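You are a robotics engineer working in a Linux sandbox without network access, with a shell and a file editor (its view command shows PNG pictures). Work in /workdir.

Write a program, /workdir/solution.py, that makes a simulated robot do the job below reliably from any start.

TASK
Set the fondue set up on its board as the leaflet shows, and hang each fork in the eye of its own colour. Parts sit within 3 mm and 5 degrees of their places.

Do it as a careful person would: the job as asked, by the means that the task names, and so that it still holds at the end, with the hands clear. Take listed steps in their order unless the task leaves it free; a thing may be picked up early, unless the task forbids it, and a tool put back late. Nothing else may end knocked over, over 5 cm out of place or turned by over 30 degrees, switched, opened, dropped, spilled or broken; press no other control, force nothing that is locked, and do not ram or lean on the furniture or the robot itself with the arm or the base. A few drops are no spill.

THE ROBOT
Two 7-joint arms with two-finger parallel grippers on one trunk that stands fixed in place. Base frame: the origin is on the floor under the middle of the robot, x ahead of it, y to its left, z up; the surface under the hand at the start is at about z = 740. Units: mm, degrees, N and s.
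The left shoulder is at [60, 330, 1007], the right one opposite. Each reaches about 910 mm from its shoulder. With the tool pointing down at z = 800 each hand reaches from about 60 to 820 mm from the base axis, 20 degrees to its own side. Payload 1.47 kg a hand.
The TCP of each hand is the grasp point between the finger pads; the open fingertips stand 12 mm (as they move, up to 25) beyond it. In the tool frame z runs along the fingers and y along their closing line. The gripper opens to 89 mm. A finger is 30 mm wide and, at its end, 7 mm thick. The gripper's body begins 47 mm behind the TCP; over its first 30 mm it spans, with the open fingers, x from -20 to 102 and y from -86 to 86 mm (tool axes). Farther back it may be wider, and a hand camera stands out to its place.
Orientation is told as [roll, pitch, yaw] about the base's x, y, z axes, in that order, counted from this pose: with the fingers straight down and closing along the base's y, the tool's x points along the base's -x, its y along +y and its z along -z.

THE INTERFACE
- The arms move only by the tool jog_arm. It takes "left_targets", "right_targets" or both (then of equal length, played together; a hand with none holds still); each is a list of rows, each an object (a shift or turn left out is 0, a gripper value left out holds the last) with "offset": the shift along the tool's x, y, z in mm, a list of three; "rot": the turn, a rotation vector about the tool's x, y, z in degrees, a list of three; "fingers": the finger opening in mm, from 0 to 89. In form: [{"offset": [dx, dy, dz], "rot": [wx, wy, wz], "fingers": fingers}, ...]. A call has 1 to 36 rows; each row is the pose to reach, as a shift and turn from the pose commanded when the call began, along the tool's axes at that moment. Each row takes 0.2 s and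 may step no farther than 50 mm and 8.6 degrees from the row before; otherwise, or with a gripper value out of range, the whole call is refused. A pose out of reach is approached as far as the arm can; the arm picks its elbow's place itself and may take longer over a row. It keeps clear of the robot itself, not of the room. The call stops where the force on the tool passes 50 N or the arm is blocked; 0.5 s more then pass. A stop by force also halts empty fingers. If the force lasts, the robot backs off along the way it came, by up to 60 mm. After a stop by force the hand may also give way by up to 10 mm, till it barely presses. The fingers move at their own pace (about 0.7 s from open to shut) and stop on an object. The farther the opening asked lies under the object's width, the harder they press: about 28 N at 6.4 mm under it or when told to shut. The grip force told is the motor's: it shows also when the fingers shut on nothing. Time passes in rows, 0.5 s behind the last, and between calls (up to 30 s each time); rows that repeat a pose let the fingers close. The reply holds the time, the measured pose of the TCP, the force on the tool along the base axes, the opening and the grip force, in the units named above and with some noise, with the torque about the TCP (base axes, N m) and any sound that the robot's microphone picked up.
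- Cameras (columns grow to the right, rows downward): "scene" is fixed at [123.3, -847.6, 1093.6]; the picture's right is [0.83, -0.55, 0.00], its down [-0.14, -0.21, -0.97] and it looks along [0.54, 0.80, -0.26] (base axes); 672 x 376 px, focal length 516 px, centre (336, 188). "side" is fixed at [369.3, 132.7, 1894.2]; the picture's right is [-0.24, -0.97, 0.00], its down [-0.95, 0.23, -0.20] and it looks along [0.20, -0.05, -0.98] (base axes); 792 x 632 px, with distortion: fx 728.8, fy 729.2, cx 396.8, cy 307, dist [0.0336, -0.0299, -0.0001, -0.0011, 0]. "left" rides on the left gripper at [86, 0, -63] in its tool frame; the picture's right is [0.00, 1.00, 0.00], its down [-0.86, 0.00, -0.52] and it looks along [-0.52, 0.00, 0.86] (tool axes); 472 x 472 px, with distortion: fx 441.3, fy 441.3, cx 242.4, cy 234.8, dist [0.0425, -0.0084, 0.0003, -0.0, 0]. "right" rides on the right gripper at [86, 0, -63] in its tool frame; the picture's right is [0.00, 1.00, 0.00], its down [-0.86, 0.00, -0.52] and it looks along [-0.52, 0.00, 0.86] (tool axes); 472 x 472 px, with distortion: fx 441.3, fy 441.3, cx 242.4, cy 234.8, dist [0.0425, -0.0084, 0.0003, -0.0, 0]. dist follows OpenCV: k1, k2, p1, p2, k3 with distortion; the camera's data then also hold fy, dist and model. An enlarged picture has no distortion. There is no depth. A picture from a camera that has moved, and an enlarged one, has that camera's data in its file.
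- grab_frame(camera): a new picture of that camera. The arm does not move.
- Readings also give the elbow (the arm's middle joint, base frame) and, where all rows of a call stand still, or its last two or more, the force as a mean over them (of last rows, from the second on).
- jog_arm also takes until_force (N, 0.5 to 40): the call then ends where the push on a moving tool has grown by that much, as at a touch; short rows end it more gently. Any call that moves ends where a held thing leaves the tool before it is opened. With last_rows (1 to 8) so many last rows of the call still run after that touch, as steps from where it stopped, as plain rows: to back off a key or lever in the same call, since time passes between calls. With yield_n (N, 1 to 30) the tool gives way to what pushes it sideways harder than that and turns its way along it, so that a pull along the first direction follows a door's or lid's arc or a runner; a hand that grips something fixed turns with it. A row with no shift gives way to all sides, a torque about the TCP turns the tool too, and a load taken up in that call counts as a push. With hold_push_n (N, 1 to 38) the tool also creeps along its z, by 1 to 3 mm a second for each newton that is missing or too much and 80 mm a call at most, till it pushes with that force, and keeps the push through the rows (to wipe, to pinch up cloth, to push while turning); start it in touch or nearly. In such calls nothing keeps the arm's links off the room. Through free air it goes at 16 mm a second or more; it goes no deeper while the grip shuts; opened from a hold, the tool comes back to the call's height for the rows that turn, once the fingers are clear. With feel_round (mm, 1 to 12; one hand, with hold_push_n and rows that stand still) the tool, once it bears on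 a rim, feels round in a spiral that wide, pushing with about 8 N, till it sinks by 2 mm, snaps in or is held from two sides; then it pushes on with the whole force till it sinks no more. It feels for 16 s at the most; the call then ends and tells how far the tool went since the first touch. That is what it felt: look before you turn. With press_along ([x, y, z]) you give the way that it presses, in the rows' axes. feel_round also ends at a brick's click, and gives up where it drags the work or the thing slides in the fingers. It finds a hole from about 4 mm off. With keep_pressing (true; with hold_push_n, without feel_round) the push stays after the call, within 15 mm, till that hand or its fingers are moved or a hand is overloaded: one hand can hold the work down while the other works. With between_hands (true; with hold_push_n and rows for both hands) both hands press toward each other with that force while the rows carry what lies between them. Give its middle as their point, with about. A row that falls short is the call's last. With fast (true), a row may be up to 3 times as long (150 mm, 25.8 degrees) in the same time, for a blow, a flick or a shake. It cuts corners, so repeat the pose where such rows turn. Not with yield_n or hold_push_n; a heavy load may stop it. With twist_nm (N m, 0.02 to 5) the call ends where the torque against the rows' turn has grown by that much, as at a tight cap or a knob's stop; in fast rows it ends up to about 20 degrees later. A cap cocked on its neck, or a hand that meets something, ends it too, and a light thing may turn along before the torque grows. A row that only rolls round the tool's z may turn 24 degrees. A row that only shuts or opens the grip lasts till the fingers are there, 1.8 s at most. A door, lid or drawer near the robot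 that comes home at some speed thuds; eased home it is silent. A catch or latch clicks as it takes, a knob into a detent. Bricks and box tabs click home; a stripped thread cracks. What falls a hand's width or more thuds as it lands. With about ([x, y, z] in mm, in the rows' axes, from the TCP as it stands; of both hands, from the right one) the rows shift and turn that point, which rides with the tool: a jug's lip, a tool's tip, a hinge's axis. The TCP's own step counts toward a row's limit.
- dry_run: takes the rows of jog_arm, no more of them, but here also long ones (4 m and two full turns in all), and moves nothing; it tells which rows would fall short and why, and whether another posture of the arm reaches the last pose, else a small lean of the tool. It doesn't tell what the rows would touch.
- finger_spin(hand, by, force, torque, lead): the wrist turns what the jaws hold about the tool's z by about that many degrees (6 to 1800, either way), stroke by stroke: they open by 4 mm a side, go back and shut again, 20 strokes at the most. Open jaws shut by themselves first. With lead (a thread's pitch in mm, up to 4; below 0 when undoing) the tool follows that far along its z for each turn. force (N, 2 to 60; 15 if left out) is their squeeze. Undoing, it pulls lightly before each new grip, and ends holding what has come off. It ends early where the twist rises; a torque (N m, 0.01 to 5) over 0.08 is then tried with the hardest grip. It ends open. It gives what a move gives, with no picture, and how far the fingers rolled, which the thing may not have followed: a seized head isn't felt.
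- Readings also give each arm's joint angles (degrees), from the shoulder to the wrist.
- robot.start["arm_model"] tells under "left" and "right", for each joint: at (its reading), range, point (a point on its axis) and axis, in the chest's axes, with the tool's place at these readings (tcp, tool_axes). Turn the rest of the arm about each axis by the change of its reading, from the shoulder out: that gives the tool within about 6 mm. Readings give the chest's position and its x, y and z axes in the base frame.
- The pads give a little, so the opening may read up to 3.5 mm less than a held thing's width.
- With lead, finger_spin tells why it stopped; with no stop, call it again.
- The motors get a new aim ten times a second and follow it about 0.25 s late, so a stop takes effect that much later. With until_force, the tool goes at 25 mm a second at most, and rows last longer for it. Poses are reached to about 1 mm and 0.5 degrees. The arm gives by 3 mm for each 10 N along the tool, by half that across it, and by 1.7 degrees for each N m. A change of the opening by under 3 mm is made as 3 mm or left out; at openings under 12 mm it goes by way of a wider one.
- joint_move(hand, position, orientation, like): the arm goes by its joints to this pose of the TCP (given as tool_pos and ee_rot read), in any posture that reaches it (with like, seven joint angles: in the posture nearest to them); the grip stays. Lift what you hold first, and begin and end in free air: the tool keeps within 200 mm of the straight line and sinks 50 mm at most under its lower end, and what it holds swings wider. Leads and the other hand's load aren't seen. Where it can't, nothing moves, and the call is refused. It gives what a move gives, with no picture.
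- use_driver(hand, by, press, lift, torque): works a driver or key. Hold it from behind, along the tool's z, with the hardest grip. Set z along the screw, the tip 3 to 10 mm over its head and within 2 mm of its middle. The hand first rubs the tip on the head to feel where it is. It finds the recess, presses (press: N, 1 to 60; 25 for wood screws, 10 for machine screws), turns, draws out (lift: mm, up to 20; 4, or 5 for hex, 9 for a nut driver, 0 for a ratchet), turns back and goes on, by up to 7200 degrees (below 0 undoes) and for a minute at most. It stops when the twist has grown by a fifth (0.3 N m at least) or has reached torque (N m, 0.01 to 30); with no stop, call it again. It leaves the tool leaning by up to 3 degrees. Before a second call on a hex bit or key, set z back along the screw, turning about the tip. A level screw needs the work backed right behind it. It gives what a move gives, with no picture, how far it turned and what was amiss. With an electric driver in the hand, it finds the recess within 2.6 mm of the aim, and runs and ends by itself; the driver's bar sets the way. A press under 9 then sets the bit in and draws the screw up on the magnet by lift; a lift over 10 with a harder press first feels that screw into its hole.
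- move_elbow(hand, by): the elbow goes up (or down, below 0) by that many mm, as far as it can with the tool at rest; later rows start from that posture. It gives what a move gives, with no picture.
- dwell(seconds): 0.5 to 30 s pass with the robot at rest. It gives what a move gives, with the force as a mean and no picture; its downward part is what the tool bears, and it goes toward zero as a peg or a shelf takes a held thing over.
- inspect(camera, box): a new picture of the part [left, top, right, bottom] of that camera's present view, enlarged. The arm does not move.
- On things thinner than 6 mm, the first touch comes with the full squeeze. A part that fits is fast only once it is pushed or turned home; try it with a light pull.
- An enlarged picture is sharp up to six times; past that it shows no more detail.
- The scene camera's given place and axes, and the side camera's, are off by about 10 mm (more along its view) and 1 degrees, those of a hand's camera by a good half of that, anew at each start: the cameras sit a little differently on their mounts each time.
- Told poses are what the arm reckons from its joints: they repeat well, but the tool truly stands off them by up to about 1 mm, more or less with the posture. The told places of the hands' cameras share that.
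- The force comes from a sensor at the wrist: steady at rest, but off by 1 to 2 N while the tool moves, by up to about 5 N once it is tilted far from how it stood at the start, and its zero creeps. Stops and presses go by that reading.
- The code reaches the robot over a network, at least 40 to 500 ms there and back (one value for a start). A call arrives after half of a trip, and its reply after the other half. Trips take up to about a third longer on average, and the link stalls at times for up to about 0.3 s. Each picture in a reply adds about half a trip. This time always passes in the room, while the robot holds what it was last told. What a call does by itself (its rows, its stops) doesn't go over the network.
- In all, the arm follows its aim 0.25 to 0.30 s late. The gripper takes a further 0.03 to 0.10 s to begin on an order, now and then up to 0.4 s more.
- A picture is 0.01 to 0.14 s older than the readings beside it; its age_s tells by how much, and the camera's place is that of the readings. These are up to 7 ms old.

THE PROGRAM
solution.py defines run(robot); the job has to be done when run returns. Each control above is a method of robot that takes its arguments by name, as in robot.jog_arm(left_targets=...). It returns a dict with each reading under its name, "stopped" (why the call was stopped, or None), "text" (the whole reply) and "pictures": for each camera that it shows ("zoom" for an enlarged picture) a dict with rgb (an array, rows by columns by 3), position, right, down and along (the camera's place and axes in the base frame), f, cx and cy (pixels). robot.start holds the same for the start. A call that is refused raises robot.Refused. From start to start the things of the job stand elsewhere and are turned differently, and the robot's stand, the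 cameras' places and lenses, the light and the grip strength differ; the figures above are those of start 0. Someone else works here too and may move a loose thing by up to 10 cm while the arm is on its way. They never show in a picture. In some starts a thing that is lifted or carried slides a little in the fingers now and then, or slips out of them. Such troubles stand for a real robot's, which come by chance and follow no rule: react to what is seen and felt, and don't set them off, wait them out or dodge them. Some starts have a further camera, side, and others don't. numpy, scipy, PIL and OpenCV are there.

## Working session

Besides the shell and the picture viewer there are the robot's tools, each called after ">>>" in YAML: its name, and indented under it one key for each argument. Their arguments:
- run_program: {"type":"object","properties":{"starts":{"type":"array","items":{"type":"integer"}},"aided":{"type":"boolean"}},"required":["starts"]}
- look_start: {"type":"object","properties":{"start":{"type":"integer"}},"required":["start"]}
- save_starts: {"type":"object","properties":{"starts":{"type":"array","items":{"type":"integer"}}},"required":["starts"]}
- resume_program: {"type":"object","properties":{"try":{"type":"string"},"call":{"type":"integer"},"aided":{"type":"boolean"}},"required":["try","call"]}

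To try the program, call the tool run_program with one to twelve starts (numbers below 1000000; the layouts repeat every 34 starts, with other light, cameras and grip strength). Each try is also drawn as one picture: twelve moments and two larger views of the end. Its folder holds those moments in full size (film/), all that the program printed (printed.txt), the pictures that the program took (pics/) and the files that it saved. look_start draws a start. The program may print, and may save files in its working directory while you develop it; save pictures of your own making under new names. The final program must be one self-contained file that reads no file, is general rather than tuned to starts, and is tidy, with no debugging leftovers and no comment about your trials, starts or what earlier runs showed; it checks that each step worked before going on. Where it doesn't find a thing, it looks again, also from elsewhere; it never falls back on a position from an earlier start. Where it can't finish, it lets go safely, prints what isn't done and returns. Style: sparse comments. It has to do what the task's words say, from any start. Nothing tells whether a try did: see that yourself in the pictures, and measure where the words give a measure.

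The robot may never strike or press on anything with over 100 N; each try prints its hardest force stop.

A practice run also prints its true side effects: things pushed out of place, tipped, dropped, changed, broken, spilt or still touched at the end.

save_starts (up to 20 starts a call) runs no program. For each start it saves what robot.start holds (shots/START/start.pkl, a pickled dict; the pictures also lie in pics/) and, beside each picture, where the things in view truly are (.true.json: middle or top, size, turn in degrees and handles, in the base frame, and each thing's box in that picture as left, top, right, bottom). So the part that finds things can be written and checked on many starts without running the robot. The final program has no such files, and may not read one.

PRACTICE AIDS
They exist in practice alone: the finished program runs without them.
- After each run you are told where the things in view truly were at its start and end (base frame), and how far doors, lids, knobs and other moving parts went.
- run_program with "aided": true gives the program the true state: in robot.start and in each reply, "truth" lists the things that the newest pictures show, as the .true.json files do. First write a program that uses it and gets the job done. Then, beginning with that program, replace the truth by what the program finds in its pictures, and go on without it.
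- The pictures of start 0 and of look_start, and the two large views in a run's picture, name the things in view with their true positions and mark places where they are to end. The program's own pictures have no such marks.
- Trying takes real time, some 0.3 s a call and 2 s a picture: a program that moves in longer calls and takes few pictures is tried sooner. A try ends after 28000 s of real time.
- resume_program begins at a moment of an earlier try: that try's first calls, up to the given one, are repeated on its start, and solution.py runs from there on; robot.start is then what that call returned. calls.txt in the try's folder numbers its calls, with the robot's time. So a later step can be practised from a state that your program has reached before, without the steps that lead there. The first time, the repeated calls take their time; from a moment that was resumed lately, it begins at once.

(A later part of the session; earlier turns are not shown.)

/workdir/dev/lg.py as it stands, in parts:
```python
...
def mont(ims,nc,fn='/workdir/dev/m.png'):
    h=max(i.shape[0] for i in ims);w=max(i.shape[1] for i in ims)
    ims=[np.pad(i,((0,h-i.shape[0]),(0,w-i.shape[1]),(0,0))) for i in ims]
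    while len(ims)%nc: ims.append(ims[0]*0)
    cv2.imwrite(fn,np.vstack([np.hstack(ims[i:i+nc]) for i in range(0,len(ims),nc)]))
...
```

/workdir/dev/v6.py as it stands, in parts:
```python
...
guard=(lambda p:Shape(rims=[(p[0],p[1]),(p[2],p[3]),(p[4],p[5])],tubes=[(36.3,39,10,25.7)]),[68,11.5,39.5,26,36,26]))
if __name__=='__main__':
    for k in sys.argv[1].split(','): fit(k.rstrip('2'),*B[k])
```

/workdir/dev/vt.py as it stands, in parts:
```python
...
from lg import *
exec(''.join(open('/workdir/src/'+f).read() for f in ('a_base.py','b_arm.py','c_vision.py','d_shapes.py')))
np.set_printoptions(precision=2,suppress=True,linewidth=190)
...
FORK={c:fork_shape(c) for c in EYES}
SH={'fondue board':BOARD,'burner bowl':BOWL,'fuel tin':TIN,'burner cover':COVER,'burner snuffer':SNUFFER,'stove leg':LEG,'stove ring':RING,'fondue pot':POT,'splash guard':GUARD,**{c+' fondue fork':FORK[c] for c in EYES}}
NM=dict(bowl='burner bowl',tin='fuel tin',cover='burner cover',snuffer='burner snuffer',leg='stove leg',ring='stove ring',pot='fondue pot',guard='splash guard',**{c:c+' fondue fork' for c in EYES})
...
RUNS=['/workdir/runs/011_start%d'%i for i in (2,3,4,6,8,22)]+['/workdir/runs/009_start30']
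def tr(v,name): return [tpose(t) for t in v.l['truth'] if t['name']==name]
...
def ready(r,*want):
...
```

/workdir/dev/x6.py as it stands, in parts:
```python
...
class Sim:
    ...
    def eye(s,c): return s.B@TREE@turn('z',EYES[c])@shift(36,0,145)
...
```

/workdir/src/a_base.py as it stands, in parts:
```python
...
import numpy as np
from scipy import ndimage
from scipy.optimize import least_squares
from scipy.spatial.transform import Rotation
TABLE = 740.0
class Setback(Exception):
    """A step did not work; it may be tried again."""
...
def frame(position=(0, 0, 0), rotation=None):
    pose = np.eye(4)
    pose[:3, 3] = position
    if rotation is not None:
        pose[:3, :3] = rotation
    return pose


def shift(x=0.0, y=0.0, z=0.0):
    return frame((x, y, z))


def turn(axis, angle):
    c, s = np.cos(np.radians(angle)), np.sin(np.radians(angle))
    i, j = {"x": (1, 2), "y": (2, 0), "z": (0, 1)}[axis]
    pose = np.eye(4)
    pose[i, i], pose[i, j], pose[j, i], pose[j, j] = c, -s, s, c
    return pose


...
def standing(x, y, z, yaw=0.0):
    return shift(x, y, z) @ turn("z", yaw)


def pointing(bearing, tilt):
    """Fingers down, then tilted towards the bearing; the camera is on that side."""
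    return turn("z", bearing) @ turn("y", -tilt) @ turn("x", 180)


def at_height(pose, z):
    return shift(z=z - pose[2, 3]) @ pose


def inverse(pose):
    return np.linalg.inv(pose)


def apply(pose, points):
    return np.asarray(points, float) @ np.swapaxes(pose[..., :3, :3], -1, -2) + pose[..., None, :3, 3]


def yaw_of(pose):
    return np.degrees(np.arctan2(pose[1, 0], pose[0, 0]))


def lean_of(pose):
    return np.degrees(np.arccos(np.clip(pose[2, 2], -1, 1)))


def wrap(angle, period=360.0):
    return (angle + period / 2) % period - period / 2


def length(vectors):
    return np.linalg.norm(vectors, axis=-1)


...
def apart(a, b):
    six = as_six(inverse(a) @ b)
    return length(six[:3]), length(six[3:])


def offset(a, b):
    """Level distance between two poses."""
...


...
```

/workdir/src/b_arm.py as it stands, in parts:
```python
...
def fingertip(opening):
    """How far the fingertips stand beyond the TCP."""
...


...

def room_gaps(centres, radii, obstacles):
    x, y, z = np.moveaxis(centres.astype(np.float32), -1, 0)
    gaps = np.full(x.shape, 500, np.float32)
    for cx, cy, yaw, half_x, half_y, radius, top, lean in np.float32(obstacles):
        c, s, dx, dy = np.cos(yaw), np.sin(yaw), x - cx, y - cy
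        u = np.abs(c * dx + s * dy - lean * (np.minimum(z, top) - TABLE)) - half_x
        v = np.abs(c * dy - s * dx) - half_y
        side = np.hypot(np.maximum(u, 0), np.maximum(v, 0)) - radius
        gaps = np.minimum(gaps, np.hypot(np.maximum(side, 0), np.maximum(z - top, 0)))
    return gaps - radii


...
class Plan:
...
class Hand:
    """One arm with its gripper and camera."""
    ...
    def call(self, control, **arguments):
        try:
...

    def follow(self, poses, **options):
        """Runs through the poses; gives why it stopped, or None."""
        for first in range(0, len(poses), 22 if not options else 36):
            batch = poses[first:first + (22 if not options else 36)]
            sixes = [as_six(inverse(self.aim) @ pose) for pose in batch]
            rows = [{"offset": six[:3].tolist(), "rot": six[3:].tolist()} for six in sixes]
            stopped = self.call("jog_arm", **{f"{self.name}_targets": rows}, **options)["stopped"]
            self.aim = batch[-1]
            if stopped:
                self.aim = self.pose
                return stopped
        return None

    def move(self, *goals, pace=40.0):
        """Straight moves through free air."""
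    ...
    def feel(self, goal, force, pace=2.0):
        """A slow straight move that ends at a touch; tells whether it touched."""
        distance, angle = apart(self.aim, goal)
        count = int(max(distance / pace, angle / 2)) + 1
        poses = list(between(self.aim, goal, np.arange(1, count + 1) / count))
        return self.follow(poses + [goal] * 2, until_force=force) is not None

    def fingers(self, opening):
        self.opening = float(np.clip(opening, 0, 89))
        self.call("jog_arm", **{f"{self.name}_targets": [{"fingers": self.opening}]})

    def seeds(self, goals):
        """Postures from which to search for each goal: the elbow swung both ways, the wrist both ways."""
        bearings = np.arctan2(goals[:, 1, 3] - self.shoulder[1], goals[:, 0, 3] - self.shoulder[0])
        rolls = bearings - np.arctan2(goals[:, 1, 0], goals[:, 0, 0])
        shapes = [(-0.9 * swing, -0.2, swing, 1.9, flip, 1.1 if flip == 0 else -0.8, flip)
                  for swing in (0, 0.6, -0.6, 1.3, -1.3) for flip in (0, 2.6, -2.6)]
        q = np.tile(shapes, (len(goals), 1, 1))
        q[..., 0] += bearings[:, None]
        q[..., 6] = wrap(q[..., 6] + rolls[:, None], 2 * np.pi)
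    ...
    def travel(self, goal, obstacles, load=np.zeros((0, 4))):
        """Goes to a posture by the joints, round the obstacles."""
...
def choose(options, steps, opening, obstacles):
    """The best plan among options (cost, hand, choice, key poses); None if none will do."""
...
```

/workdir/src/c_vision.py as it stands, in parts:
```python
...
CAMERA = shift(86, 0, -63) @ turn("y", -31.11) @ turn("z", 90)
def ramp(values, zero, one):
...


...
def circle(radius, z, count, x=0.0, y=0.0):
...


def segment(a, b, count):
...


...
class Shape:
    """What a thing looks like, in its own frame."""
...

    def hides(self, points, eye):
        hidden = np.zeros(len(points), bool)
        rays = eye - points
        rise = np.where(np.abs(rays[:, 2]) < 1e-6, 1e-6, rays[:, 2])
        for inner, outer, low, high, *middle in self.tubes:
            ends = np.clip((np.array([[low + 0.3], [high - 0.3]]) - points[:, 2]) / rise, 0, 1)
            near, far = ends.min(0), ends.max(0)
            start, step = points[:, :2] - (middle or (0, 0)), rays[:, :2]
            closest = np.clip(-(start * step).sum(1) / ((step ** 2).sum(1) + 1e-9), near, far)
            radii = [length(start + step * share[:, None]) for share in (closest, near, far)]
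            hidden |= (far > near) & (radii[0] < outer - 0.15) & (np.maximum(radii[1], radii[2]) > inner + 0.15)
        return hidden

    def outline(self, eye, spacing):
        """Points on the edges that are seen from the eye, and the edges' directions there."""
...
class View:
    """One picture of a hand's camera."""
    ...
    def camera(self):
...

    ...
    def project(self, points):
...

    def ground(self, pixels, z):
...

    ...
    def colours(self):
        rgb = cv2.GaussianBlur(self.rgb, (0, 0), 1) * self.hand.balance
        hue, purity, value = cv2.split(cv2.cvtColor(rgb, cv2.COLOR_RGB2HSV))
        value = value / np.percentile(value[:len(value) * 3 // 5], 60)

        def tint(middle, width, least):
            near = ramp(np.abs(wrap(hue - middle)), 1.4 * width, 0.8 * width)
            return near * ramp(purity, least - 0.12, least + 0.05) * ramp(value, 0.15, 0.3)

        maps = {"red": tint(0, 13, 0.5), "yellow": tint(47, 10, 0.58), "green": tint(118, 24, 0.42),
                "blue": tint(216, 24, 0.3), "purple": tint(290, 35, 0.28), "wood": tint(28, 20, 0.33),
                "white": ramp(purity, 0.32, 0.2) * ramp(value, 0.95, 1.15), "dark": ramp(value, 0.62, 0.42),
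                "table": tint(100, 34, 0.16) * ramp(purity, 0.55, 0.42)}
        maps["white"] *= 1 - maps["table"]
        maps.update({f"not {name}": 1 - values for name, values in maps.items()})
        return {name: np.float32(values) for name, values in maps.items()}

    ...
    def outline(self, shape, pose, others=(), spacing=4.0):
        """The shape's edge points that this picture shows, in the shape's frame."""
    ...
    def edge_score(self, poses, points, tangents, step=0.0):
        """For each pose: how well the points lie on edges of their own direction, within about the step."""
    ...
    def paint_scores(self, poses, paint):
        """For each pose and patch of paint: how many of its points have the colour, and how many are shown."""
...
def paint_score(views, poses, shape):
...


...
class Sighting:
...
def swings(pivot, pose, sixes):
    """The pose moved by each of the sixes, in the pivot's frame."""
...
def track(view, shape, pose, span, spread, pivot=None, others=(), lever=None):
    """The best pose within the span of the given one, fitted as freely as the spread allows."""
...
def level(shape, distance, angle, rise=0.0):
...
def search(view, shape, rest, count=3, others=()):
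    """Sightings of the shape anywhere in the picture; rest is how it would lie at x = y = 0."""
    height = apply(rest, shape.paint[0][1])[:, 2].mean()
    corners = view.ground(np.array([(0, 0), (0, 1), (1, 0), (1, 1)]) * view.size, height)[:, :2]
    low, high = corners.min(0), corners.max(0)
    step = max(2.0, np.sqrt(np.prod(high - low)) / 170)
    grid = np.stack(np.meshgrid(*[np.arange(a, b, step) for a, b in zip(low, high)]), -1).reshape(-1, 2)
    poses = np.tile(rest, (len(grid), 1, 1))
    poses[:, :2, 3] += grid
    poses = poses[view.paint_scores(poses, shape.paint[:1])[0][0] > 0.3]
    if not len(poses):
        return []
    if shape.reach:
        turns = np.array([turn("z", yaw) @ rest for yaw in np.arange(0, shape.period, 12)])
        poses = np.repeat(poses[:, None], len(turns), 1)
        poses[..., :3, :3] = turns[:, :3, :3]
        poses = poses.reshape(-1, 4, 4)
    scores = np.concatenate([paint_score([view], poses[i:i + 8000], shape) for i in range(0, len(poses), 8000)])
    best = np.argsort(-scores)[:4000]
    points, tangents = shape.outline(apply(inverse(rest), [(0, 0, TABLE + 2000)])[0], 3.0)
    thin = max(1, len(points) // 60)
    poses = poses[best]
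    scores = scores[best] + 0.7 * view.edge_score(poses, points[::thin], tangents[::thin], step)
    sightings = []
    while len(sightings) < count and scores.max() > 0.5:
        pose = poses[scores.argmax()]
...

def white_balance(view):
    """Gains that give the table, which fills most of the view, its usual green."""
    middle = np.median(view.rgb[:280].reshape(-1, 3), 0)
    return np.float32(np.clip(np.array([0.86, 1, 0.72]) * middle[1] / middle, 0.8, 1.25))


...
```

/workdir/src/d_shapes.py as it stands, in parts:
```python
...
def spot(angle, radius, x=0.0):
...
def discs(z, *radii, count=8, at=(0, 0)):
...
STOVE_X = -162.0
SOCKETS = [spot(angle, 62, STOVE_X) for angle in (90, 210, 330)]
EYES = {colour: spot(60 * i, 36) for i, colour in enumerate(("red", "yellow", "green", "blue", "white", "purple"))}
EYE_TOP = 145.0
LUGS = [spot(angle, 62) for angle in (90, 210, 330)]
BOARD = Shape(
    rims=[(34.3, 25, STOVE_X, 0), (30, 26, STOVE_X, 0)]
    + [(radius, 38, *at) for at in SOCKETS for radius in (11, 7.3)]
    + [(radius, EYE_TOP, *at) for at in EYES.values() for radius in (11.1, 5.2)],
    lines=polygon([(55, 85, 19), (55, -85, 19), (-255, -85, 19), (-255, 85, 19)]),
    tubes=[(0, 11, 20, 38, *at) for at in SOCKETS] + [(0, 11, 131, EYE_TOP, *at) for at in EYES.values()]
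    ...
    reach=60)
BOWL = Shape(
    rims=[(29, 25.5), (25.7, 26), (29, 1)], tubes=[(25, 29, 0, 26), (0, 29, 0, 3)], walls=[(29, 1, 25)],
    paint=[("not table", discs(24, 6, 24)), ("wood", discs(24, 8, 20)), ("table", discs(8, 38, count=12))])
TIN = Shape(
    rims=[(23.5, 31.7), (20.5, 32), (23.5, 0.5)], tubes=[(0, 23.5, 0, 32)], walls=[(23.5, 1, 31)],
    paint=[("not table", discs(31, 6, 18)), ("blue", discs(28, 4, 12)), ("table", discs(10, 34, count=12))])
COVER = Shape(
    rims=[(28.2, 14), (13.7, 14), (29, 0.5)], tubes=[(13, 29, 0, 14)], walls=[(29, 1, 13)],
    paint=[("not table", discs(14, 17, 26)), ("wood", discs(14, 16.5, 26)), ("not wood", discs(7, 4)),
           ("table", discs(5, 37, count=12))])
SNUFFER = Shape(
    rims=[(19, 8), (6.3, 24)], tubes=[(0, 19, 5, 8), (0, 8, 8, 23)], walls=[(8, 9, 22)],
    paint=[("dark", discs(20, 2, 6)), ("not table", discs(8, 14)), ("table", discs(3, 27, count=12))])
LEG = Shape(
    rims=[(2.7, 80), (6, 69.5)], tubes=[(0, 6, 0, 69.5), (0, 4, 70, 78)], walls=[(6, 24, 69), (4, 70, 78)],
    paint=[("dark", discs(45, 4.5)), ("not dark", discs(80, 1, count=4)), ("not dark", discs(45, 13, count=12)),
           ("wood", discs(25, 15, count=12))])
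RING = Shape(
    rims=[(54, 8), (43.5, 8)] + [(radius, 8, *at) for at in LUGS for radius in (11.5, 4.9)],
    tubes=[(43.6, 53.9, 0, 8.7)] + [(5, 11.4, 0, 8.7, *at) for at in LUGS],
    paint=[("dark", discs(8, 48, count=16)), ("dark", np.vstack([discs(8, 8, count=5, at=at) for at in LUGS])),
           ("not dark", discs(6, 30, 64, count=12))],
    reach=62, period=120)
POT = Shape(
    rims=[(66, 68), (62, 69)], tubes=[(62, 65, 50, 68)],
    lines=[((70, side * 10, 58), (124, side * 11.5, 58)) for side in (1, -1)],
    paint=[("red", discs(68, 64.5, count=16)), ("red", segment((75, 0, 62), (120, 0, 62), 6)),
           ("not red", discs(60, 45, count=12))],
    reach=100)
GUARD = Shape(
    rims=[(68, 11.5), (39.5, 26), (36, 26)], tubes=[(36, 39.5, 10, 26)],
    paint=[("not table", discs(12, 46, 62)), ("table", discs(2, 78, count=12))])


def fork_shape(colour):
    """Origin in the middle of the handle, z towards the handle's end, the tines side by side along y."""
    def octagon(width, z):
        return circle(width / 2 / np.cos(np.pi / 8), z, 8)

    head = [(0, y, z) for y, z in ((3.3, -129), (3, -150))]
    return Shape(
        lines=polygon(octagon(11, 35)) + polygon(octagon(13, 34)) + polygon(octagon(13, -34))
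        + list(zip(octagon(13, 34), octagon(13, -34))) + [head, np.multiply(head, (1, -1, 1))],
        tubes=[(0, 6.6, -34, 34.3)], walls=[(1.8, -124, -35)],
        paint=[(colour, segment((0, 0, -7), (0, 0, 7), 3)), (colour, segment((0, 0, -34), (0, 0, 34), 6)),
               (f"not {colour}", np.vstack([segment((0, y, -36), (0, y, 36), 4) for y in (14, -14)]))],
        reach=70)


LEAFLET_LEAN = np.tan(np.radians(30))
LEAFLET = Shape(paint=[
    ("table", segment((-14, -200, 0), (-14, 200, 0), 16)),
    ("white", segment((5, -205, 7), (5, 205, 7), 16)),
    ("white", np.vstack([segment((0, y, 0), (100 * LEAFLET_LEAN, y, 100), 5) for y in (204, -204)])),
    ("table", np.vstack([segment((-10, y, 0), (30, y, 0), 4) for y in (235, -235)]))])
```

```bash
cd /workdir && for s in 2 3 4 6 8 22; do echo == $s; awk '/^[a-z]/{n=$1" "$2" "$4" "$6} /down|  in /{print n, $0}' runs/011_start$s/out.txt | cut -c1-110; done; sed -n 1,3p runs/011_start4/calls.txt; tail -3 runs/011_start4/calls.txt | cut -c1-300
```

```text
== 2
bowl left -45 12   down False [ 0.4 -0.2 -0.1] [-0.5 -0.1  4.5]
tin left -30 10   down False [ 1.1 -0.1 -0.2] [-0.6  0.1  4.6]
cover left -45 12   down False [ 1.3 -0.5 -0.2] [-0.5  0.1  4.9]
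snuffer right -15 12   down False [ 0.1  0.7 -0.4] [-0.6  0.9  3.7]
leg0 right 0 30   down False [ 0.2  0.1 -0.2] [-2.5  0.4  4.7]
leg1 right -30 15   down True [ 0.3 -0.2 15.7] [-1.3  0.2  0.4]
leg2 right -30 15   down False [ 0.9  0.  -0.1] [-3.6 -0.2  6.3]
ring left -39 0   down False [ 0.9 -0.4 -0.1] [0.1 0.  3.2]
pot left -46 31   down False [-0.4 -0.1 -4. ] [-0.4 -0.2 -4.1]
guard left -15 20   down False [ 0.5  0.  -0.6] [-0.1 -0.2  3.2]
green right 30 30   in False [ 0.2  0.5 84.8]
green right 30 30   down True [ 0.2  0.3 -0.2]
blue right 30 30   in False [ 0.4 -0.1 85.7]
blue right 30 30   down True [ 0.1  0.6 -0.2]
red right 30 30   in False [ 0.4 -0.5 85.1]
red right 30 30   down True [ 0.3 -0.1  0.2]
white right 30 30   in False [ 0.3 -0.4 85. ]
white right 30 30   down True [ 0.5 -0.2  0.8]
purple right 30 30   in False [-0.  -0.3 85.7]
purple right 30 30   down True [-0.3 -0.1 -0.1]
== 3
bowl left -45 0   down False [ 0.6 -0.3 -0.1] [-1.3  0.9  4.5]
tin left -45 0   down False [ 1.2 -0.3 -0.1] [-0.8 -0.3  5.2]
cover left -30 0   down False [ 0.8  0.1 -0.1] [-0.7  0.5  5. ]
snuffer right -15 12   down False [ 1.2  0.5 -0.3] [-2.2 -0.1  4.6]
leg0 right -15 30   down False [0.5 0.5 0.2] [-4.3  0.1  4.3]
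leg1 right -45 15   down False [-0.  -0.1 -3.8] [-1.   0.4 -0.6]
leg2 right 0 0   down False [ 0.1  0.1 -3.6] [-0.4  0.1 -1. ]
ring left -13 0   down False [ 1.  -0.5 -0.4] [0.4 0.5 3. ]
pot left 6 10   down False [-0.  -0.4 -3.9] [ 0.6 -0.4 -4.5]
guard left -15 10   down False [ 0.6 -0.1 -4.5] [ 0.5  0.1 -0.5]
green right 30 30   in True [  0.2   0.5 114.8]
yellow right 0 30   in True [ -0.1  -0.1 115.4]
blue right 0 30   in False [ 0.4  0.2 85.5]
blue right 0 30   down False [ 0.3  0.3 -4.5]
red right 0 30   in False [ 0.1  0.3 85.2]
red right 0 30   down False [ 0.3  0.4 -4.7]
white right 0 30   in False [ 0.5  0.6 85.4]
white right 0 30   down False [ 0.4  0.2 -4.7]
purple right 30 30   in False [ 0.3  0.5 85.6]
purple right 30 30   down False [ 0.   0.3 -4.8]
== 4
bowl left -45 0   down False [ 0.4 -0.6 -0.2] [-0.9  0.4  4.8]
tin left -45 0   down False [ 1.7 -0.7 -0.1] [-1.9  0.9  6.6]
cover left -60 0   down True [ 0.6 -0.6 -0.1] [0.  0.4 0.5]
snuffer right -15 12   down False [ 0.6  0.7 -0.4] [-0.8 -1.1  4.7]
leg0 left -30 15   down True [ 0.5 -0.2 -0.1] [0.  0.2 0.7]
leg1 left -45 30   down True [ 0.3 -0.3 15.7] [-0.5 -0.2  0.5]
leg2 right 30 0   down True [ 0.2 -0.8 15. ] [ 0.1 -0.5 -1.1]
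ring left -16 0   down False [ 0.4 -0.  -0.2] [-0.4  0.2  4. ]
pot left 36 10   down False [ 0.9 -0.1 -0.7] [-0.2  0.6  2.7]
guard left 0 0   down False [ 0.5 -0.6 -0.7] [-0.6  0.5  4.5]
green right 45 30   in False [ 0.2 -0.1 85.4]
green right 45 30   down True [ 0.4 -0.   1.1]
blue right 15 30   in False [ 0.4  0.2 84.8]
blue right 15 30   down True [-0.7  0.7  0.3]
yellow right 45 30   in False [ 0.3  0.3 84.7]
yellow right 45 30   down True [-0.2  0.9  1.2]
white right 60 30   in False [ 0.3 -0.  85.1]
white right 60 30   down True [ 0.2 -0.5  2.2]
red right 45 30   in False [ 0.  0. 85.]
red right 45 30   down True [ 0.3 -0.1  1.8]
purple right 45 30   in False [ 0.2 -0.1 84.7]
purple right 45 30   down True [-0.3 -0.   1.2]
== 6
bowl left -75 0   down False [ 0.5  0.3 -0.2] [-1.8  2.4  5. ]
tin left -30 0   down False [ 0.7 -0.4 -0.3] [-0.2  0.5  4.6]
cover left -45 0   down False [ 0.4 -0.7 -0.2] [-1.4  0.6  6. ]
snuffer right 0 24   down False [0.  0.5 0. ] [-1.7 -0.6  4.3]
leg0 right 60 45   down False [0.5 0.8 0.3] [-2.3 -0.7  4.1]
leg1 right 60 30   down False [0.7 0.1 0.1] [-3.1 -2.2  5. ]
leg2 right 0 30   down False [0.3 0.6 0.2] [-1.5 -0.2  4.6]
ring left -12 0   down False [ 1.2 -0.1  0.2] [-1.1  1.1  4.2]
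pot left 66 10   down True [0.5 0.3 2.4] [ 0.3  1.6 -1.3]
guard left 15 0   down False [ 0.9 -0.1 -0.7] [-0.5  1.4  4. ]
green right 45 30   in False [-0.3  0.5 84.7]
green right 45 30   down True [-0.2  0.2  0.9]
yellow right 45 30   in False [ 0.4 -0.2 85.3]
yellow right 45 30   down True [0.2 0.3 1.5]
blue right 45 30   in False [ 0.1 -0.1 85.2]
blue right 45 30   down True [ 0.4 -0.1  0.7]
red right 45 30   in False [-0.3  0.3 85.5]
red right 45 30   down True [ 0.2 -0.3 -0.2]
white right 45 30   in False [ 0.2  0.1 84.6]
white right 45 30   down True [-0.1 -0.3  0.9]
purple right 45 30   in False [-0.4  0.1 85.1]
purple right 45 30   down True [-0.5 -0.1  0.1]
== 8
bowl left -45 0   down False [ 1.  -0.7 -0. ] [-1.5  1.6  5.4]
tin left -60 10   down False [ 0.7 -0.3  0. ] [-0.1  0.7  5.3]
cover left -45 0   down False [ 0.8 -0.4 -0.2] [-1.6  0.9  4.5]
snuffer right -15 0   down False [ 0.9  0.4 -0.3] [ 0.8 -0.1  4.1]
leg0 right 75 15   down False [ 0.6 -0.   0.3] [-2.6 -0.9  6.2]
leg1 right 60 0   down True [ 0.4 -0.4  0.1] [-0.3  0.2  0.7]
leg2 right 30 0   down True [0.5 0.3 0.1] [-0.2  0.6  0.3]
ring left -33 0   down False [ 1.  -0.6  0.4] [-0.7  1.2  3.4]
pot left 3 10   down False [ 1.2 -0.5  0.6] [-0.7  1.   2. ]
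guard left -15 10   down False [ 0.1 -0.3 -0.3] [0.2 0.8 3.1]
green right 0 30   in False [ 0.3  0.1 84.9]
green right 0 30   down True [-0.1  0.1 -0.2]
yellow right 30 30   in False [ 0.1  0.1 84.9]
yellow right 30 30   down True [ 0.2 -0.   0. ]
blue right 30 30   in False [-0.2 -0.  85.2]
blue right 30 30   down True [ 0.4 -0.  -0.1]
red right 30 30   in False [-0.2 -0.  84.9]
red right 30 30   down True [ 0.3 -0.6 -0.9]
white right 30 30   in False [-0.1  0.1 85. ]
white right 30 30   down True [0.4 0.1 0.6]
purple right 30 30   in False [ 0.  -0.1 85.3]
purple right 30 30   down True [-0.2 -0.2 -0.3]
== 22
bowl left -30 12   down True [-1.  -0.2  2.3] [-0.8 -0.1  0.8]
tin left -45 20   down False [ 1.1 -0.7 -0.2] [-1.4  0.5  3.3]
cover left -45 24   down False [ 0.4 -0.8  0. ] [-2.   0.1  4.8]
snuffer right 0 24   down False [ 1.1  0.1 -0.3] [-0.4 -0.5  4.3]
leg0 right -15 30   down False [ 0.3 -0.2 -0.1] [-2.5 -1.7  4.9]
leg1 right -45 15   down False [ 0.2 -0.3 -0.3] [-2.3 -1.2  5.4]
leg2 right 0 15   down False [ 0.9  0.7 -0.1] [-2.2 -1.4  4.6]
pot left -9 10   down False [ 0.4 -0.1 -4. ] [-0.3 -0.4 -5.1]
guard left -15 20   down True [-1.  -1.3  9. ] [-1.8 -1.   1.2]
purple right 30 30   in False [-0.1 -0.1 84.8]
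purple right 30 30   down True [-0.2  0.4  0. ]
red right 30 30   in False [-0.3  0.3 85.2]
red right 30 30   down True [0.4 0.1 0.5]
white right 45 30   in False [ 0.  -0.1 85. ]
white right 45 30   down True [-0.2  0.   0.4]
yellow right 30 30   in False [-0.2  0.9 85. ]
yellow right 30 30   down True [-0.1  0.5  0.6]
blue right 15 30   in False [ 0.1  0.3 85.3]
blue right 15 30   down True [-0.1  0.3 -0.1]
green right 15 30   in False [ 0.6 -0.4 85.4]
green right 15 30   down True [0.2 0.3 0.3]
1 3.3 s joint_move
2 4.5 s jog_arm
3 7.6 s joint_move
355 637.4 s jog_arm
356 639.5 s jog_arm
357 639.6 s grab_frame
```

```bash
cd /workdir && python - <<'EOF'
s=open('src/a_base.py').read()
s=s.replace("from scipy import ndimage\n","")
open('src/a_base.py','w').write(s)

s=open('src/b_arm.py').read()
s=s.replace('''def room_gaps(''','''def rod(a, b, radius, top):
    way = (b - a)[:2]
    return np.array([*(a + b)[:2] / 2, np.arctan2(way[1], way[0]), length(way) / 2, 0, radius, top, 0])


def room_gaps(''')
s=s.replace('''        for first in range(0, len(poses), 22 if not options else 36):
            batch = poses[first:first + (22 if not options else 36)]
''','''        size = 36 if options else 22
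        for first in range(0, len(poses), size):
            batch = poses[first:first + size]
''')
s=s.replace('''        return self.follow(poses + [goal] * 2, until_force=force) is not None

''','''        return self.follow(poses + [goal] * 2, until_force=force) is not None

    def feel_round(self, width):
        down = -self.aim[2, :3]
        self.call("jog_arm", **{f"{self.name}_targets": [{}] * 3},
                  hold_push_n=8, feel_round=width, press_along=down.tolist())
        self.aim = self.pose

    def look(self, box=None):
        if box is None:
            return View(self.call("grab_frame", camera=self.name)["pictures"][self.name], self)
        return View(self.call("inspect", camera=self.name, box=box)["pictures"]["zoom"], self)

''')
open('src/b_arm.py','w').write(s)

s=open('src/c_vision.py').read()
s=s.replace('''    def hides(self, points, eye):''','''    def joined(self, other, pose):
        """The edges of this shape with those of another that stands upright at the pose."""
        def at(middle):
            return apply(pose, [(*(middle or (0, 0)), 0)])[0, :2]

        up = pose[2, 3]
        return Shape(
            self.rims + [(radius, z + up, *at(middle)) for radius, z, *middle in other.rims],
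            self.lines + [apply(pose, line) for line in other.lines],
            self.tubes + [(a, b, low + up, high + up, *at(middle)) for a, b, low, high, *middle in other.tubes],
            self.walls + [(radius, low + up, high + up, *at(middle)) for radius, low, high, *middle in other.walls],
            reach=self.reach)

    def hides(self, points, eye):''')
s=s.replace('''"white": ramp(purity, 0.32, 0.2) * ramp(value, 0.95, 1.15)''','''"white": ramp(purity, 0.3, 0.18) * ramp(value, 0.7, 0.95)''')
s=s.replace('''    poses = np.tile(rest, (len(grid), 1, 1))
    poses[:, :2, 3] += grid
    poses = poses[view.paint_scores(poses, shape.paint[:1])[0][0] > 0.3]
    if not len(poses):
        return []
    if shape.reach:
        turns = np.array([turn("z", yaw) @ rest for yaw in np.arange(0, shape.period, 12)])
        poses = np.repeat(poses[:, None], len(turns), 1)
        poses[..., :3, :3] = turns[:, :3, :3]
        poses = poses.reshape(-1, 4, 4)
''','''    places = np.tile(np.eye(4), (len(grid), 1, 1))
    places[:, :2, 3] = grid
    places = places[view.paint_scores(places @ rest, shape.paint[:1])[0][0] > 0.3]
    if not len(places):
        return []
    turns = np.array([turn("z", yaw) @ rest for yaw in np.arange(0, shape.period if shape.reach else 1, 12)])
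    poses = (places[:, None] @ turns).reshape(-1, 4, 4)
''')
s=s.replace('''def white_balance(view):''','''def agreement(views, shape, pose):
    """How well all the pictures together bear out the shape at this pose."""
    outlines = [(view, *view.outline(shape, pose)) for view in views]
    shown = [(view.edge_score(pose[None], points, tangents, 3)[0], len(points), share)
             for view, points, tangents, share in outlines if share > 0.3]
    if not shown:
        return 0.0
    edges, weights, shares = np.transpose(shown)
    paint = paint_score(views, pose[None], shape)[0]
    return Sighting(pose, np.average(edges, weights=weights), paint, shares.sum()).quality


def best_painted(views, shape, poses):
    scores = np.concatenate([paint_score(views, poses[i:i + 8000], shape) for i in range(0, len(poses), 8000)])
    return poses[scores.argmax()], scores.max()


def viewpoint(target, attitude, distance):
    """The pose of a tool with this attitude that has the target in plain view of its camera."""
    return frame(target, attitude[:3, :3]) @ frame(-apply(CAMERA, [(0, -0.1 * distance, distance)])[0])


def white_balance(view):''')
open('src/c_vision.py','w').write(s)

s=open('src/d_shapes.py').read()
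a=s.index('BOWL = Shape('); b=s.index('def fork_shape')
s=s[:a]+'''BOWL = Shape(
    rims=[(29, 26), (26, 26), (29, 1)], tubes=[(25, 29, 0, 26), (0, 29, 0, 3)], walls=[(29, 1, 25)],
    paint=[("not table", discs(24, 6, 24)), ("wood", discs(24, 8, 20)), ("table", discs(8, 38, count=12))])
TIN = Shape(
    rims=[(23.5, 32), (20.4, 32), (23.5, 1)], tubes=[(0, 23.5, 0, 32)], walls=[(23.5, 1, 31)],
    paint=[("not table", discs(31, 6, 18)), ("blue", discs(28, 4, 12)), ("table", discs(10, 34, count=12))])
COVER = Shape(
    rims=[(28, 14), (13.7, 14), (29, 0.2)], tubes=[(13, 28.6, 0, 14)], walls=[(29, 1, 13)],
    paint=[("not table", discs(14, 17, 26)), ("wood", discs(14, 16.5, 26)), ("not wood", discs(7, 4)),
           ("table", discs(5, 37, count=12))])
SNUFFER = Shape(
    rims=[(18.2, 9), (18.9, 6), (6.1, 24), (7.9, 22)], tubes=[(0, 18.7, 6, 8.8), (0, 7.8, 8, 22.3)],
    walls=[(7.9, 10, 22)],
    paint=[("dark", discs(20, 2, 6)), ("not table", discs(8, 14)), ("table", discs(3, 27, count=12))])
LEG = Shape(
    rims=[(2.5, 80), (4, 78.3), (5.8, 70), (5.9, 1.2)], tubes=[(0, 5.8, 0, 70), (0, 3.9, 70, 78.3)],
    walls=[(5.9, 3, 69)],
    paint=[("dark", discs(45, 4.5)), ("not dark", discs(80, 1, count=4)), ("not dark", discs(45, 13, count=12)),
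           ("wood", discs(25, 15, count=12))])
BLOCK = Shape(tubes=[(0, 20, -5, 20)])
RING = Shape(
    rims=[(54, 8), (54, 0), (43.9, 8), (40.5, 4), (40.5, 0)]
    + [(radius, z, *at) for at in LUGS for radius in (11.5, 4.9) for z in (0, 8)],
    tubes=[(44, 53.8, 0, 8.4), (40.7, 53.8, -0.4, 4.2)] + [(5.1, 11.3, -0.4, 8.4, *at) for at in LUGS],
    paint=[("dark", discs(8, 48, count=16)), ("dark", np.vstack([discs(8, 8, count=5, at=at) for at in LUGS])),
           ("not dark", discs(6, 30, 64, count=12))],
    reach=62, period=120)
SLAT = Shape(paint=[("wood", np.vstack([segment((-36, y, 0), (36, y, 0), 8) for y in (10, -10)]))])
POT = Shape(
    rims=[(66.1, 66), (62, 69)], tubes=[(0, 65, 8, 66)],
    lines=[((70, side * 9.5, 58), (124, side * 11.5, 58)) for side in (1, -1)],
    paint=[("not table", discs(66, 25, 56)), ("table", discs(40, 88, count=12)),
           ("red", np.vstack([segment((75, y, 62), (120, y, 62), 5) for y in (5, -5)]))],
    reach=100)
GUARD = Shape(
    rims=[(68.1, 11.2), (39.5, 26), (36, 26)], tubes=[(36.3, 39.3, 10, 26), (36.3, 67.8, 10, 12)],
    paint=[("not table", discs(12, 46, 62)), ("table", discs(2, 78, count=12)), ("not wood", discs(12, 54))])


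'''+s[b:]
open('src/d_shapes.py','w').write(s)
EOF
cat > src/e_things.py <<'EOF'


def pinch(bearing, tilt, low, top, width):
    """A grip across a part's z axis; the pads bear on it between the heights low and top."""
    angle = np.radians(tilt)
    back = np.clip(0.4 * (top - low) / np.tan(max(angle, 0.01)), 7, 15 * np.cos(angle))
    return turn("z", bearing) @ shift(-back, 0, low) @ pointing(0, tilt) @ shift(15, 0, -fingertip(width))


def round_grips(low, top, width, tilts):
    return [(0.35 * tilt, pinch(bearing, tilt, low, top, width)) for bearing in range(-180, 180, 15) for tilt in tilts]


def ring_grips():
    depths = [(0, -9, 0), (4, -9, 12), (9, -9, 24), (8, 0.8, 0)]
    return [(cost, turn("z", lug + angle) @ shift(46.2) @ pinch(bearing, tilt, low, 7, 15))
            for lug in (90, 210, 330) for angle in (45, 60, 75) for bearing in (90, -90) for cost, low, tilt in depths]


def pot_grips():
    return [(0.45 * tilt + 0.03 * abs(angle - 180),
             turn("z", angle) @ shift(63.5, 0, 68) @ turn("y", 10) @ pinch(bearing, tilt, -24 - tilt / 5, 0, 6))
            for angle in range(45, 316, 15) for bearing in (90, -90) for tilt in (0, 15, 30)]


def lying_grips(height, depths, width):
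    """Grips on a rod that lies with its x axis up; the camera looks along it, past its upper end."""
    return [(abs(tilt - 60) + 11 - depth,
             shift(-depth, 0, height) @ pointing(180, tilt) @ shift(-15, 0, -fingertip(width)))
            for tilt in (60, 64, 56) for depth in depths]


@dataclass(eq=False)
class Kind:
    shape: Shape
    radius: float
    extent: tuple  # along its z axis
    width: float  # between the pads
    opening: float
    engage: float  # how deep it goes into its place
    grips: list  # (cost, pose of the tool)
    rests: tuple = (0,)  # heights of its origin when it is laid out
    lies: bool = False
    weight: float = 0.5

    @property
    def period(self):
        """The turns that bring it into the same place again; 0 if any will do."""
        return self.shape.period if self.shape.reach and not self.lies else 0

    @property
    def sweep(self):
        return 126 if self.shape is POT else self.radius

    def rest(self, height):
        return shift(z=TABLE + height) @ turn("y", -90 if self.lies else 0)

    def middle(self, pose):
        return apply(pose, [(0, 0, 0 if self.lies else 0.7 * self.extent[1])])[0]

    def viewpoint(self, pose, tool):
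        view = viewpoint(self.middle(pose), tool, 200 + self.sweep * 0.8)
        return at_height(view, max(view[2, 3], TABLE + 170, tool[2, 3] + 60))

    def prisms(self, pose, lower=0.0):
        a, b = apply(pose, [(0, 0, z) for z in self.extent])
        top = max(a[2], b[2]) + self.radius * np.sin(np.radians(lean_of(pose))) - lower
        prisms = [rod(a, b, self.radius, top)]
        if self.shape is POT:
            prisms.append(rod(*apply(pose, [(75, 0, 58), (115, 0, 58)]), 12, top + lower))
        return prisms


@dataclass(eq=False)
class Thing:
    name: str
    kind: Kind
    place: np.ndarray  # in the board's frame
    pose: np.ndarray = None  # while it is loose and in sight
    sits: np.ndarray = None  # in the board's frame, once it is in place
    holder: list = field(default_factory=list)


def fondue_set(board):
    """The things in the leaflet's order; of like things, the far ones come first."""
    def far_first(at):
        return -apply(board, [(*at, 0)])[0, :2] @ (1, 0.5)

    def stove(z, yaw=0):
        return standing(STOVE_X, 0, z, yaw)

    bowl = Kind(BOWL, 29, (0, 26), 57, 74, 6, round_grips(9, 25, 58, (0, 12, 24, 36)))
    tin = Kind(TIN, 23.5, (0, 32), 46.5, 62, 23, round_grips(24.5, 31.5, 47, (0, 10, 20, 30)))
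    cover = Kind(COVER, 29, (0, 14), 57, 74, 10, round_grips(2.5, 13, 58, (0, 12, 24, 33)))
    snuffer = Kind(SNUFFER, 19, (0, 24), 15.5, 32, 6, round_grips(10, 23, 16, (0, 12, 24, 36, 46)))
    leg = Kind(LEG, 6, (0, 80), 11.5, 28, 18, round_grips(46, 70, 12, (12, 24, 36, 48, 57)), (5,))
    ring = Kind(RING, 74, (0, 8), 14.5, 27, 10, ring_grips(), (12, 0), weight=1)
    pot = Kind(POT, 66, (0, 69), 7.5, 26, 10, pot_grips(), weight=4.5)
    guard = Kind(GUARD, 68, (0, 26), 78, 89, 10, round_grips(13.5, 25, 79, (0, 10, 20, 30)), weight=1)
    forks = {colour: Kind(fork_shape(colour), 6.5, (-150, 35), 12.5, 22, 115, lying_grips(29.5, (10.8, 5.3), 13),
                          (21, 6.5), lies=True) for colour in EYES}
    return [Thing("burner bowl", bowl, stove(20)), Thing("fuel tin", tin, stove(24)),
            Thing("burner cover", cover, stove(46)), Thing("snuffer", snuffer, stove(54)),
            *[Thing(f"leg {i + 1}", leg, shift(*at, 20)) for i, at in enumerate(sorted(SOCKETS, key=far_first))],
            Thing("stove ring", ring, stove(90)), Thing("pot", pot, stove(90, -90)),
            Thing("splash guard", guard, stove(149)),
            *[Thing(f"{colour} fork", forks[colour], shift(*EYES[colour], EYE_TOP + 35))
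              for colour in sorted(EYES, key=lambda colour: far_first(EYES[colour]))]]
EOF
cat > src/f_job.py <<'EOF'


# ---------------------------------------------------------------- the job

# Where a camera stands to look over the table: x, y to the hand's own side, tilt of the tool.
STATIONS = [(480, 440, 33), (600, 430, 48), (600, 100, 48), (480, 100, 33)]
MORE_STATIONS = [(420, 270, 28), (450, 600, 36), (600, 560, 52), (630, 270, 52), (540, 0, 36)]
UNSEEN_ROOM = [prism(shift(650), TABLE + 170, half=(500, 900))]
LOOK_BACK = 70.0


class BoardLost(Setback):
    """The board is not where it was."""


class Room:
    """What is known of the table, and the looking that keeps it true."""

    def __init__(self, robot):
        readings = dict(robot.start)
        self.hands = left, right = Hand(robot, readings, "left"), Hand(robot, readings, "right")
        left.other, right.other = right, left
        self.parked, self.things = set(), []
        self.board = self.leaflet = None
        self.surveyed = False

    def pose_of(self, thing):
        return thing.pose if thing.sits is None else self.board @ thing.sits

    def fixtures(self):
        board, behind = self.board, self.leaflet @ shift(250)
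        return [prism(board @ shift(-100), TABLE + 20, half=(155, 85)), prism(board, TABLE + EYE_TOP, 47),
                prism(behind, TABLE + 265, half=(250, 210), lean=LEAFLET_LEAN),
                *[prism(board @ shift(*at), TABLE + 38, 11) for at in SOCKETS]]

    def obstacles(self, but=None):
        if self.leaflet is None:
            return UNSEEN_ROOM
        obstacles = self.fixtures() + ([] if self.surveyed else [prism(shift(650), TABLE + 90, half=(500, 900))])
        for thing in self.things:
            obstacles += thing.holder
            if thing is not but and self.pose_of(thing) is not None:
                bears = thing.sits is not None and thing.kind.radius > 10
                obstacles += thing.kind.prisms(self.pose_of(thing), 10 if bears else 0)
        return obstacles

    def scene(self):
        """The board with all that is in place on it."""
        scene = BOARD.joined(Shape(), np.eye(4))
        for thing in self.things:
            if thing.sits is not None:
                scene = scene.joined(thing.kind.shape, thing.sits)
        return scene

    def go(self, plan, load=np.zeros((0, 4))):
        self.park(plan.hand.other)
        self.parked.discard(plan.hand)
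        plan.hand.travel(plan.posture, self.obstacles(), load)

    def park(self, hand):
        if hand not in self.parked:
            pose = shift(330, hand.side * 560, 1080) @ pointing(hand.side * 20, 10)
            plan = choose([(0, hand, None, [pose, pose])], [1], 89, self.obstacles())
            if plan is None:
                raise Setback(f"the {hand.name} hand has no place to wait")
            hand.travel(plan.posture, self.obstacles())
            self.parked.add(hand)

    def view_from(self, options):
        """A picture from the best of the options (cost, hand, pose)."""
        plan = choose([(cost, hand, pose, [pose, pose]) for cost, hand, pose in options], [1], 89, self.obstacles())
        if plan is None:
            raise Setback("no camera gets there")
        self.go(plan)
        if plan.hand.opening < 80:
            plan.hand.fingers(89)
        plan.hand.move(plan.choice)
        return plan.hand.look()

    def view_of(self, target, distance, hands=None, bearing=0, tilt=33):
        return self.view_from([
            (0.12 * abs(swing - bearing) + 0.35 * abs(lean - tilt) + 30 * (1 - near) + 4 * (hand in self.parked), hand,
             viewpoint(target, pointing(hand.bearing(frame(target)) + swing, lean), near * distance))
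            for hand in hands or self.hands for swing in range(-75, 76, 15)
            for lean in (10, 22, 33, 45, 58) for near in (1, 0.85)])

    def station_views(self, stations):
        for hand in sorted(self.hands, key=lambda hand: hand in self.parked):
            for x, y, tilt in stations:
                poses = [shift(x - back, hand.side * y, 1180) @ pointing(0, tilt) @ frame(-CAMERA[:3, 3])
                         for back in (0, 30, 60)]
                yield self.view_from([(8 * i, hand, pose) for i, pose in enumerate(poses)])

    def survey(self):
        views = list(self.station_views(STATIONS))
        for hand in self.hands:
            hand.balance = np.median([white_balance(view) for view in views if view.hand is hand], 0)
        self.find_board(views)
        self.find_leaflet(views)
        for hand in sorted(self.hands, key=lambda hand: hand in self.parked):
            self.calibrate(hand)
        self.find_leaflet(views)
        self.things = fondue_set(self.board)
        self.identify(views, self.things)
        if any(thing.pose is None for thing in self.things):
            self.identify(views + list(self.station_views(MORE_STATIONS)), self.things)
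        self.surveyed = True

    def find_board(self, views):
        """Searches the views, and then from elsewhere."""
        further = ([view] for view in self.station_views(MORE_STATIONS[::-1] + STATIONS))
        for batch in itertools.chain([views], further):
            sightings = [seen for view in batch for seen in search(view, BOARD, shift(z=TABLE), 2)]
            best = max(sightings, key=lambda seen: seen.quality, default=None)
            if best and best.quality > 0.55:
                self.board = best.pose
                return
        raise Setback("the board is not to be seen")

    def board_view(self, hands=None, bearing=0, tilt=33):
        return self.view_of(apply(self.board, [(-85, 0, 80)])[0], 310, hands, bearing, tilt)

    def refind_board(self):
        self.find_board([self.board_view()])
        self.board = self.measure_board(self.board_view(), span=12)

    def find_leaflet(self, views):
        pose = shift(self.board[0, 3] + 180, self.board[1, 3], TABLE)
        for span, step in (((160, 330, 24), (10, 15, 4)), ((12, 20, 4), (2, 4, 1))):
            grid = itertools.product(*[np.arange(-s, s + 1, d) for s, d in zip(span, step)])
            sixes = np.array([(x, y, 0, 0, 0, yaw) for x, y, yaw in grid], float)
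            pose, _ = best_painted(views, LEAFLET, swings(pose, pose, sixes))
        self.leaflet = pose

    def calibrate(self, hand):
        """Finds how the camera sits on this hand, from several views of the board."""
        for _ in range(4):
            views, poses = [], []
            for bearing, tilt in ((0, 33), (60, 33), (0, 58), (-60, 33), (0, 10)):
                view = self.board_view([hand], bearing, tilt)
                seen = track(view, BOARD, self.board, level(BOARD, 22, 4, 12), (10, 10, 10, 1, 1, 3))
                if seen.edges < 0.5:
                    self.find_board([view])
                    break
                views.append(view)
                poses.append(seen.pose)
            else:
                board, correction, misfit = calibrate(views, BOARD, poses, self.board)
                if misfit < 1.3:
                    self.board, hand.mount = board, hand.mount @ correction
                    return
        raise Setback(f"the {hand.name} camera's views of the board disagree")

    def measure_board(self, view, board=None, others=(), span=6):
        board, scene = self.board if board is None else board, self.scene()
        pivot = shift(*view.ground(view.size[None] / 2, TABLE)[0])
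        spread = level(scene, 0.5 + span / 2, 0.1 + span / 8)
        seen = track(view, scene, board, level(scene, span, span / 4), spread, pivot, others, 120)
        if seen.edges < 0.36 and span:
            raise BoardLost("the board has been moved")
        if max(offset(seen.pose @ shift(x), self.board @ shift(x)) for x in (0, STOVE_X)) > 3 and span:
            self.board = seen.pose
        return seen.pose

    def identify(self, views, things):
        """Gives each of the things that is not in sight the best free sighting of its kind."""
        missing, found = [thing for thing in things if self.pose_of(thing) is None], []
        for kind in dict.fromkeys(thing.kind for thing in missing):
            for view, height in itertools.product(views, kind.rests if self.surveyed else kind.rests[:1]):
                for seen in search(view, kind.shape, kind.rest(height), 5 if kind.shape is LEG else 2):
                    found.append((agreement(views, kind.shape, seen.pose), kind, seen.pose))
        for score, kind, pose in sorted(found, key=lambda entry: -entry[0]):
            thing = next((thing for thing in missing if thing.kind is kind and thing.pose is None), None)
            taken = [prism for other in self.things if self.pose_of(other) is not None
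                     for prism in other.kind.prisms(self.pose_of(other))]
            foot = at_height(frame(kind.middle(pose)), TABLE)[None, :3, 3]
            if thing and score > 0.52 and room_gaps(foot, 0, self.fixtures() + taken)[0] > 8:
                self.note(thing, pose, views)

    def note(self, thing, pose, views):
        """Records where a loose thing is, and what it rests on."""
        thing.pose, raised = pose, pose[2, 3] > TABLE + 3
        if thing.kind.shape is LEG and raised:
            thing.holder = [prism(pose, TABLE + 25, 28)]
        if thing.kind.shape is RING:
            slat, score = best_painted(views, SLAT, np.array([pose @ turn("z", yaw) for yaw in range(0, 180, 10)]))
            thing.holder = [prism(slat, TABLE + 12, half=(58, 19))] if score > 0.5 else []

    def find(self, thing, hints):
        """Looks for a thing round the hints, and then all over the table."""
        near = (self.view_of((*hint[:2], TABLE + 20), distance) for distance in (300, 420) for hint in hints)
        for view in itertools.chain(near, self.station_views(STATIONS + MORE_STATIONS)):
            self.identify([view], [thing])
            if thing.pose is not None:
                return
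        raise Setback("it is not to be seen")

    def confirm(self, view, thing, span):
        """Measures a loose thing anew."""
        kind, shape = thing.kind, thing.kind.shape
        others = [(BLOCK, thing.pose)] if shape is LEG else []
        seen = track(view, shape, thing.pose, level(shape, span, span / 2), level(shape, 3, 2), others=others)
        if seen.edges < 0.42 or seen.paint < 0.5:
            raise Setback("it is not where it was")
        self.note(thing, seen.pose, [view])

    def verify(self, view, thing, pose):
        """Whether the thing is in its place, near this pose; if it is there but sits badly, it counts as loose."""
        shape = thing.kind.shape
        board = self.measure_board(view, others=[(shape, pose)])
        others = [(self.scene(), board)]
        goal = turned_like(board @ thing.place, pose, thing.kind.period)
        seen = track(view, shape, goal, level(shape, 3, 3 * bool(thing.kind.period)), level(shape, 2, 2), others=others)
        free = track(view, shape, seen.pose, (8, 8, 6, 0, 0, 0), (4, 4, 4, 5, 5, 3), others=others)
        if free.edges > seen.edges + 0.12:
            seen = free
        if seen.edges < 0.4:
            raise Setback("it is not in its place")
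        askew = abs(wrap(yaw_of(seen.pose) - yaw_of(goal))) if thing.kind.period else 0
        if length((seen.pose - goal)[:3, 3]) > 2.2 or lean_of(seen.pose) > 3.5 or askew > 3:
            thing.pose = seen.pose
            return False
        thing.sits = inverse(board) @ seen.pose
        return True


def turned_like(place, pose, period):
    """The place, in that one of its equal turns that is nearest to the pose."""
    swing = yaw_of(pose) - yaw_of(place)
    return place @ turn("z", swing - wrap(swing, period) if period else swing)


def carry_way(start, goal, radius, obstacles):
    """A point to go by, and the least height at which a disc passes over everything."""
    widened, ways = np.array(obstacles) + (0, 0, 0, 0, 0, radius, 0, 0), []
    for back in (0, 70, 140):
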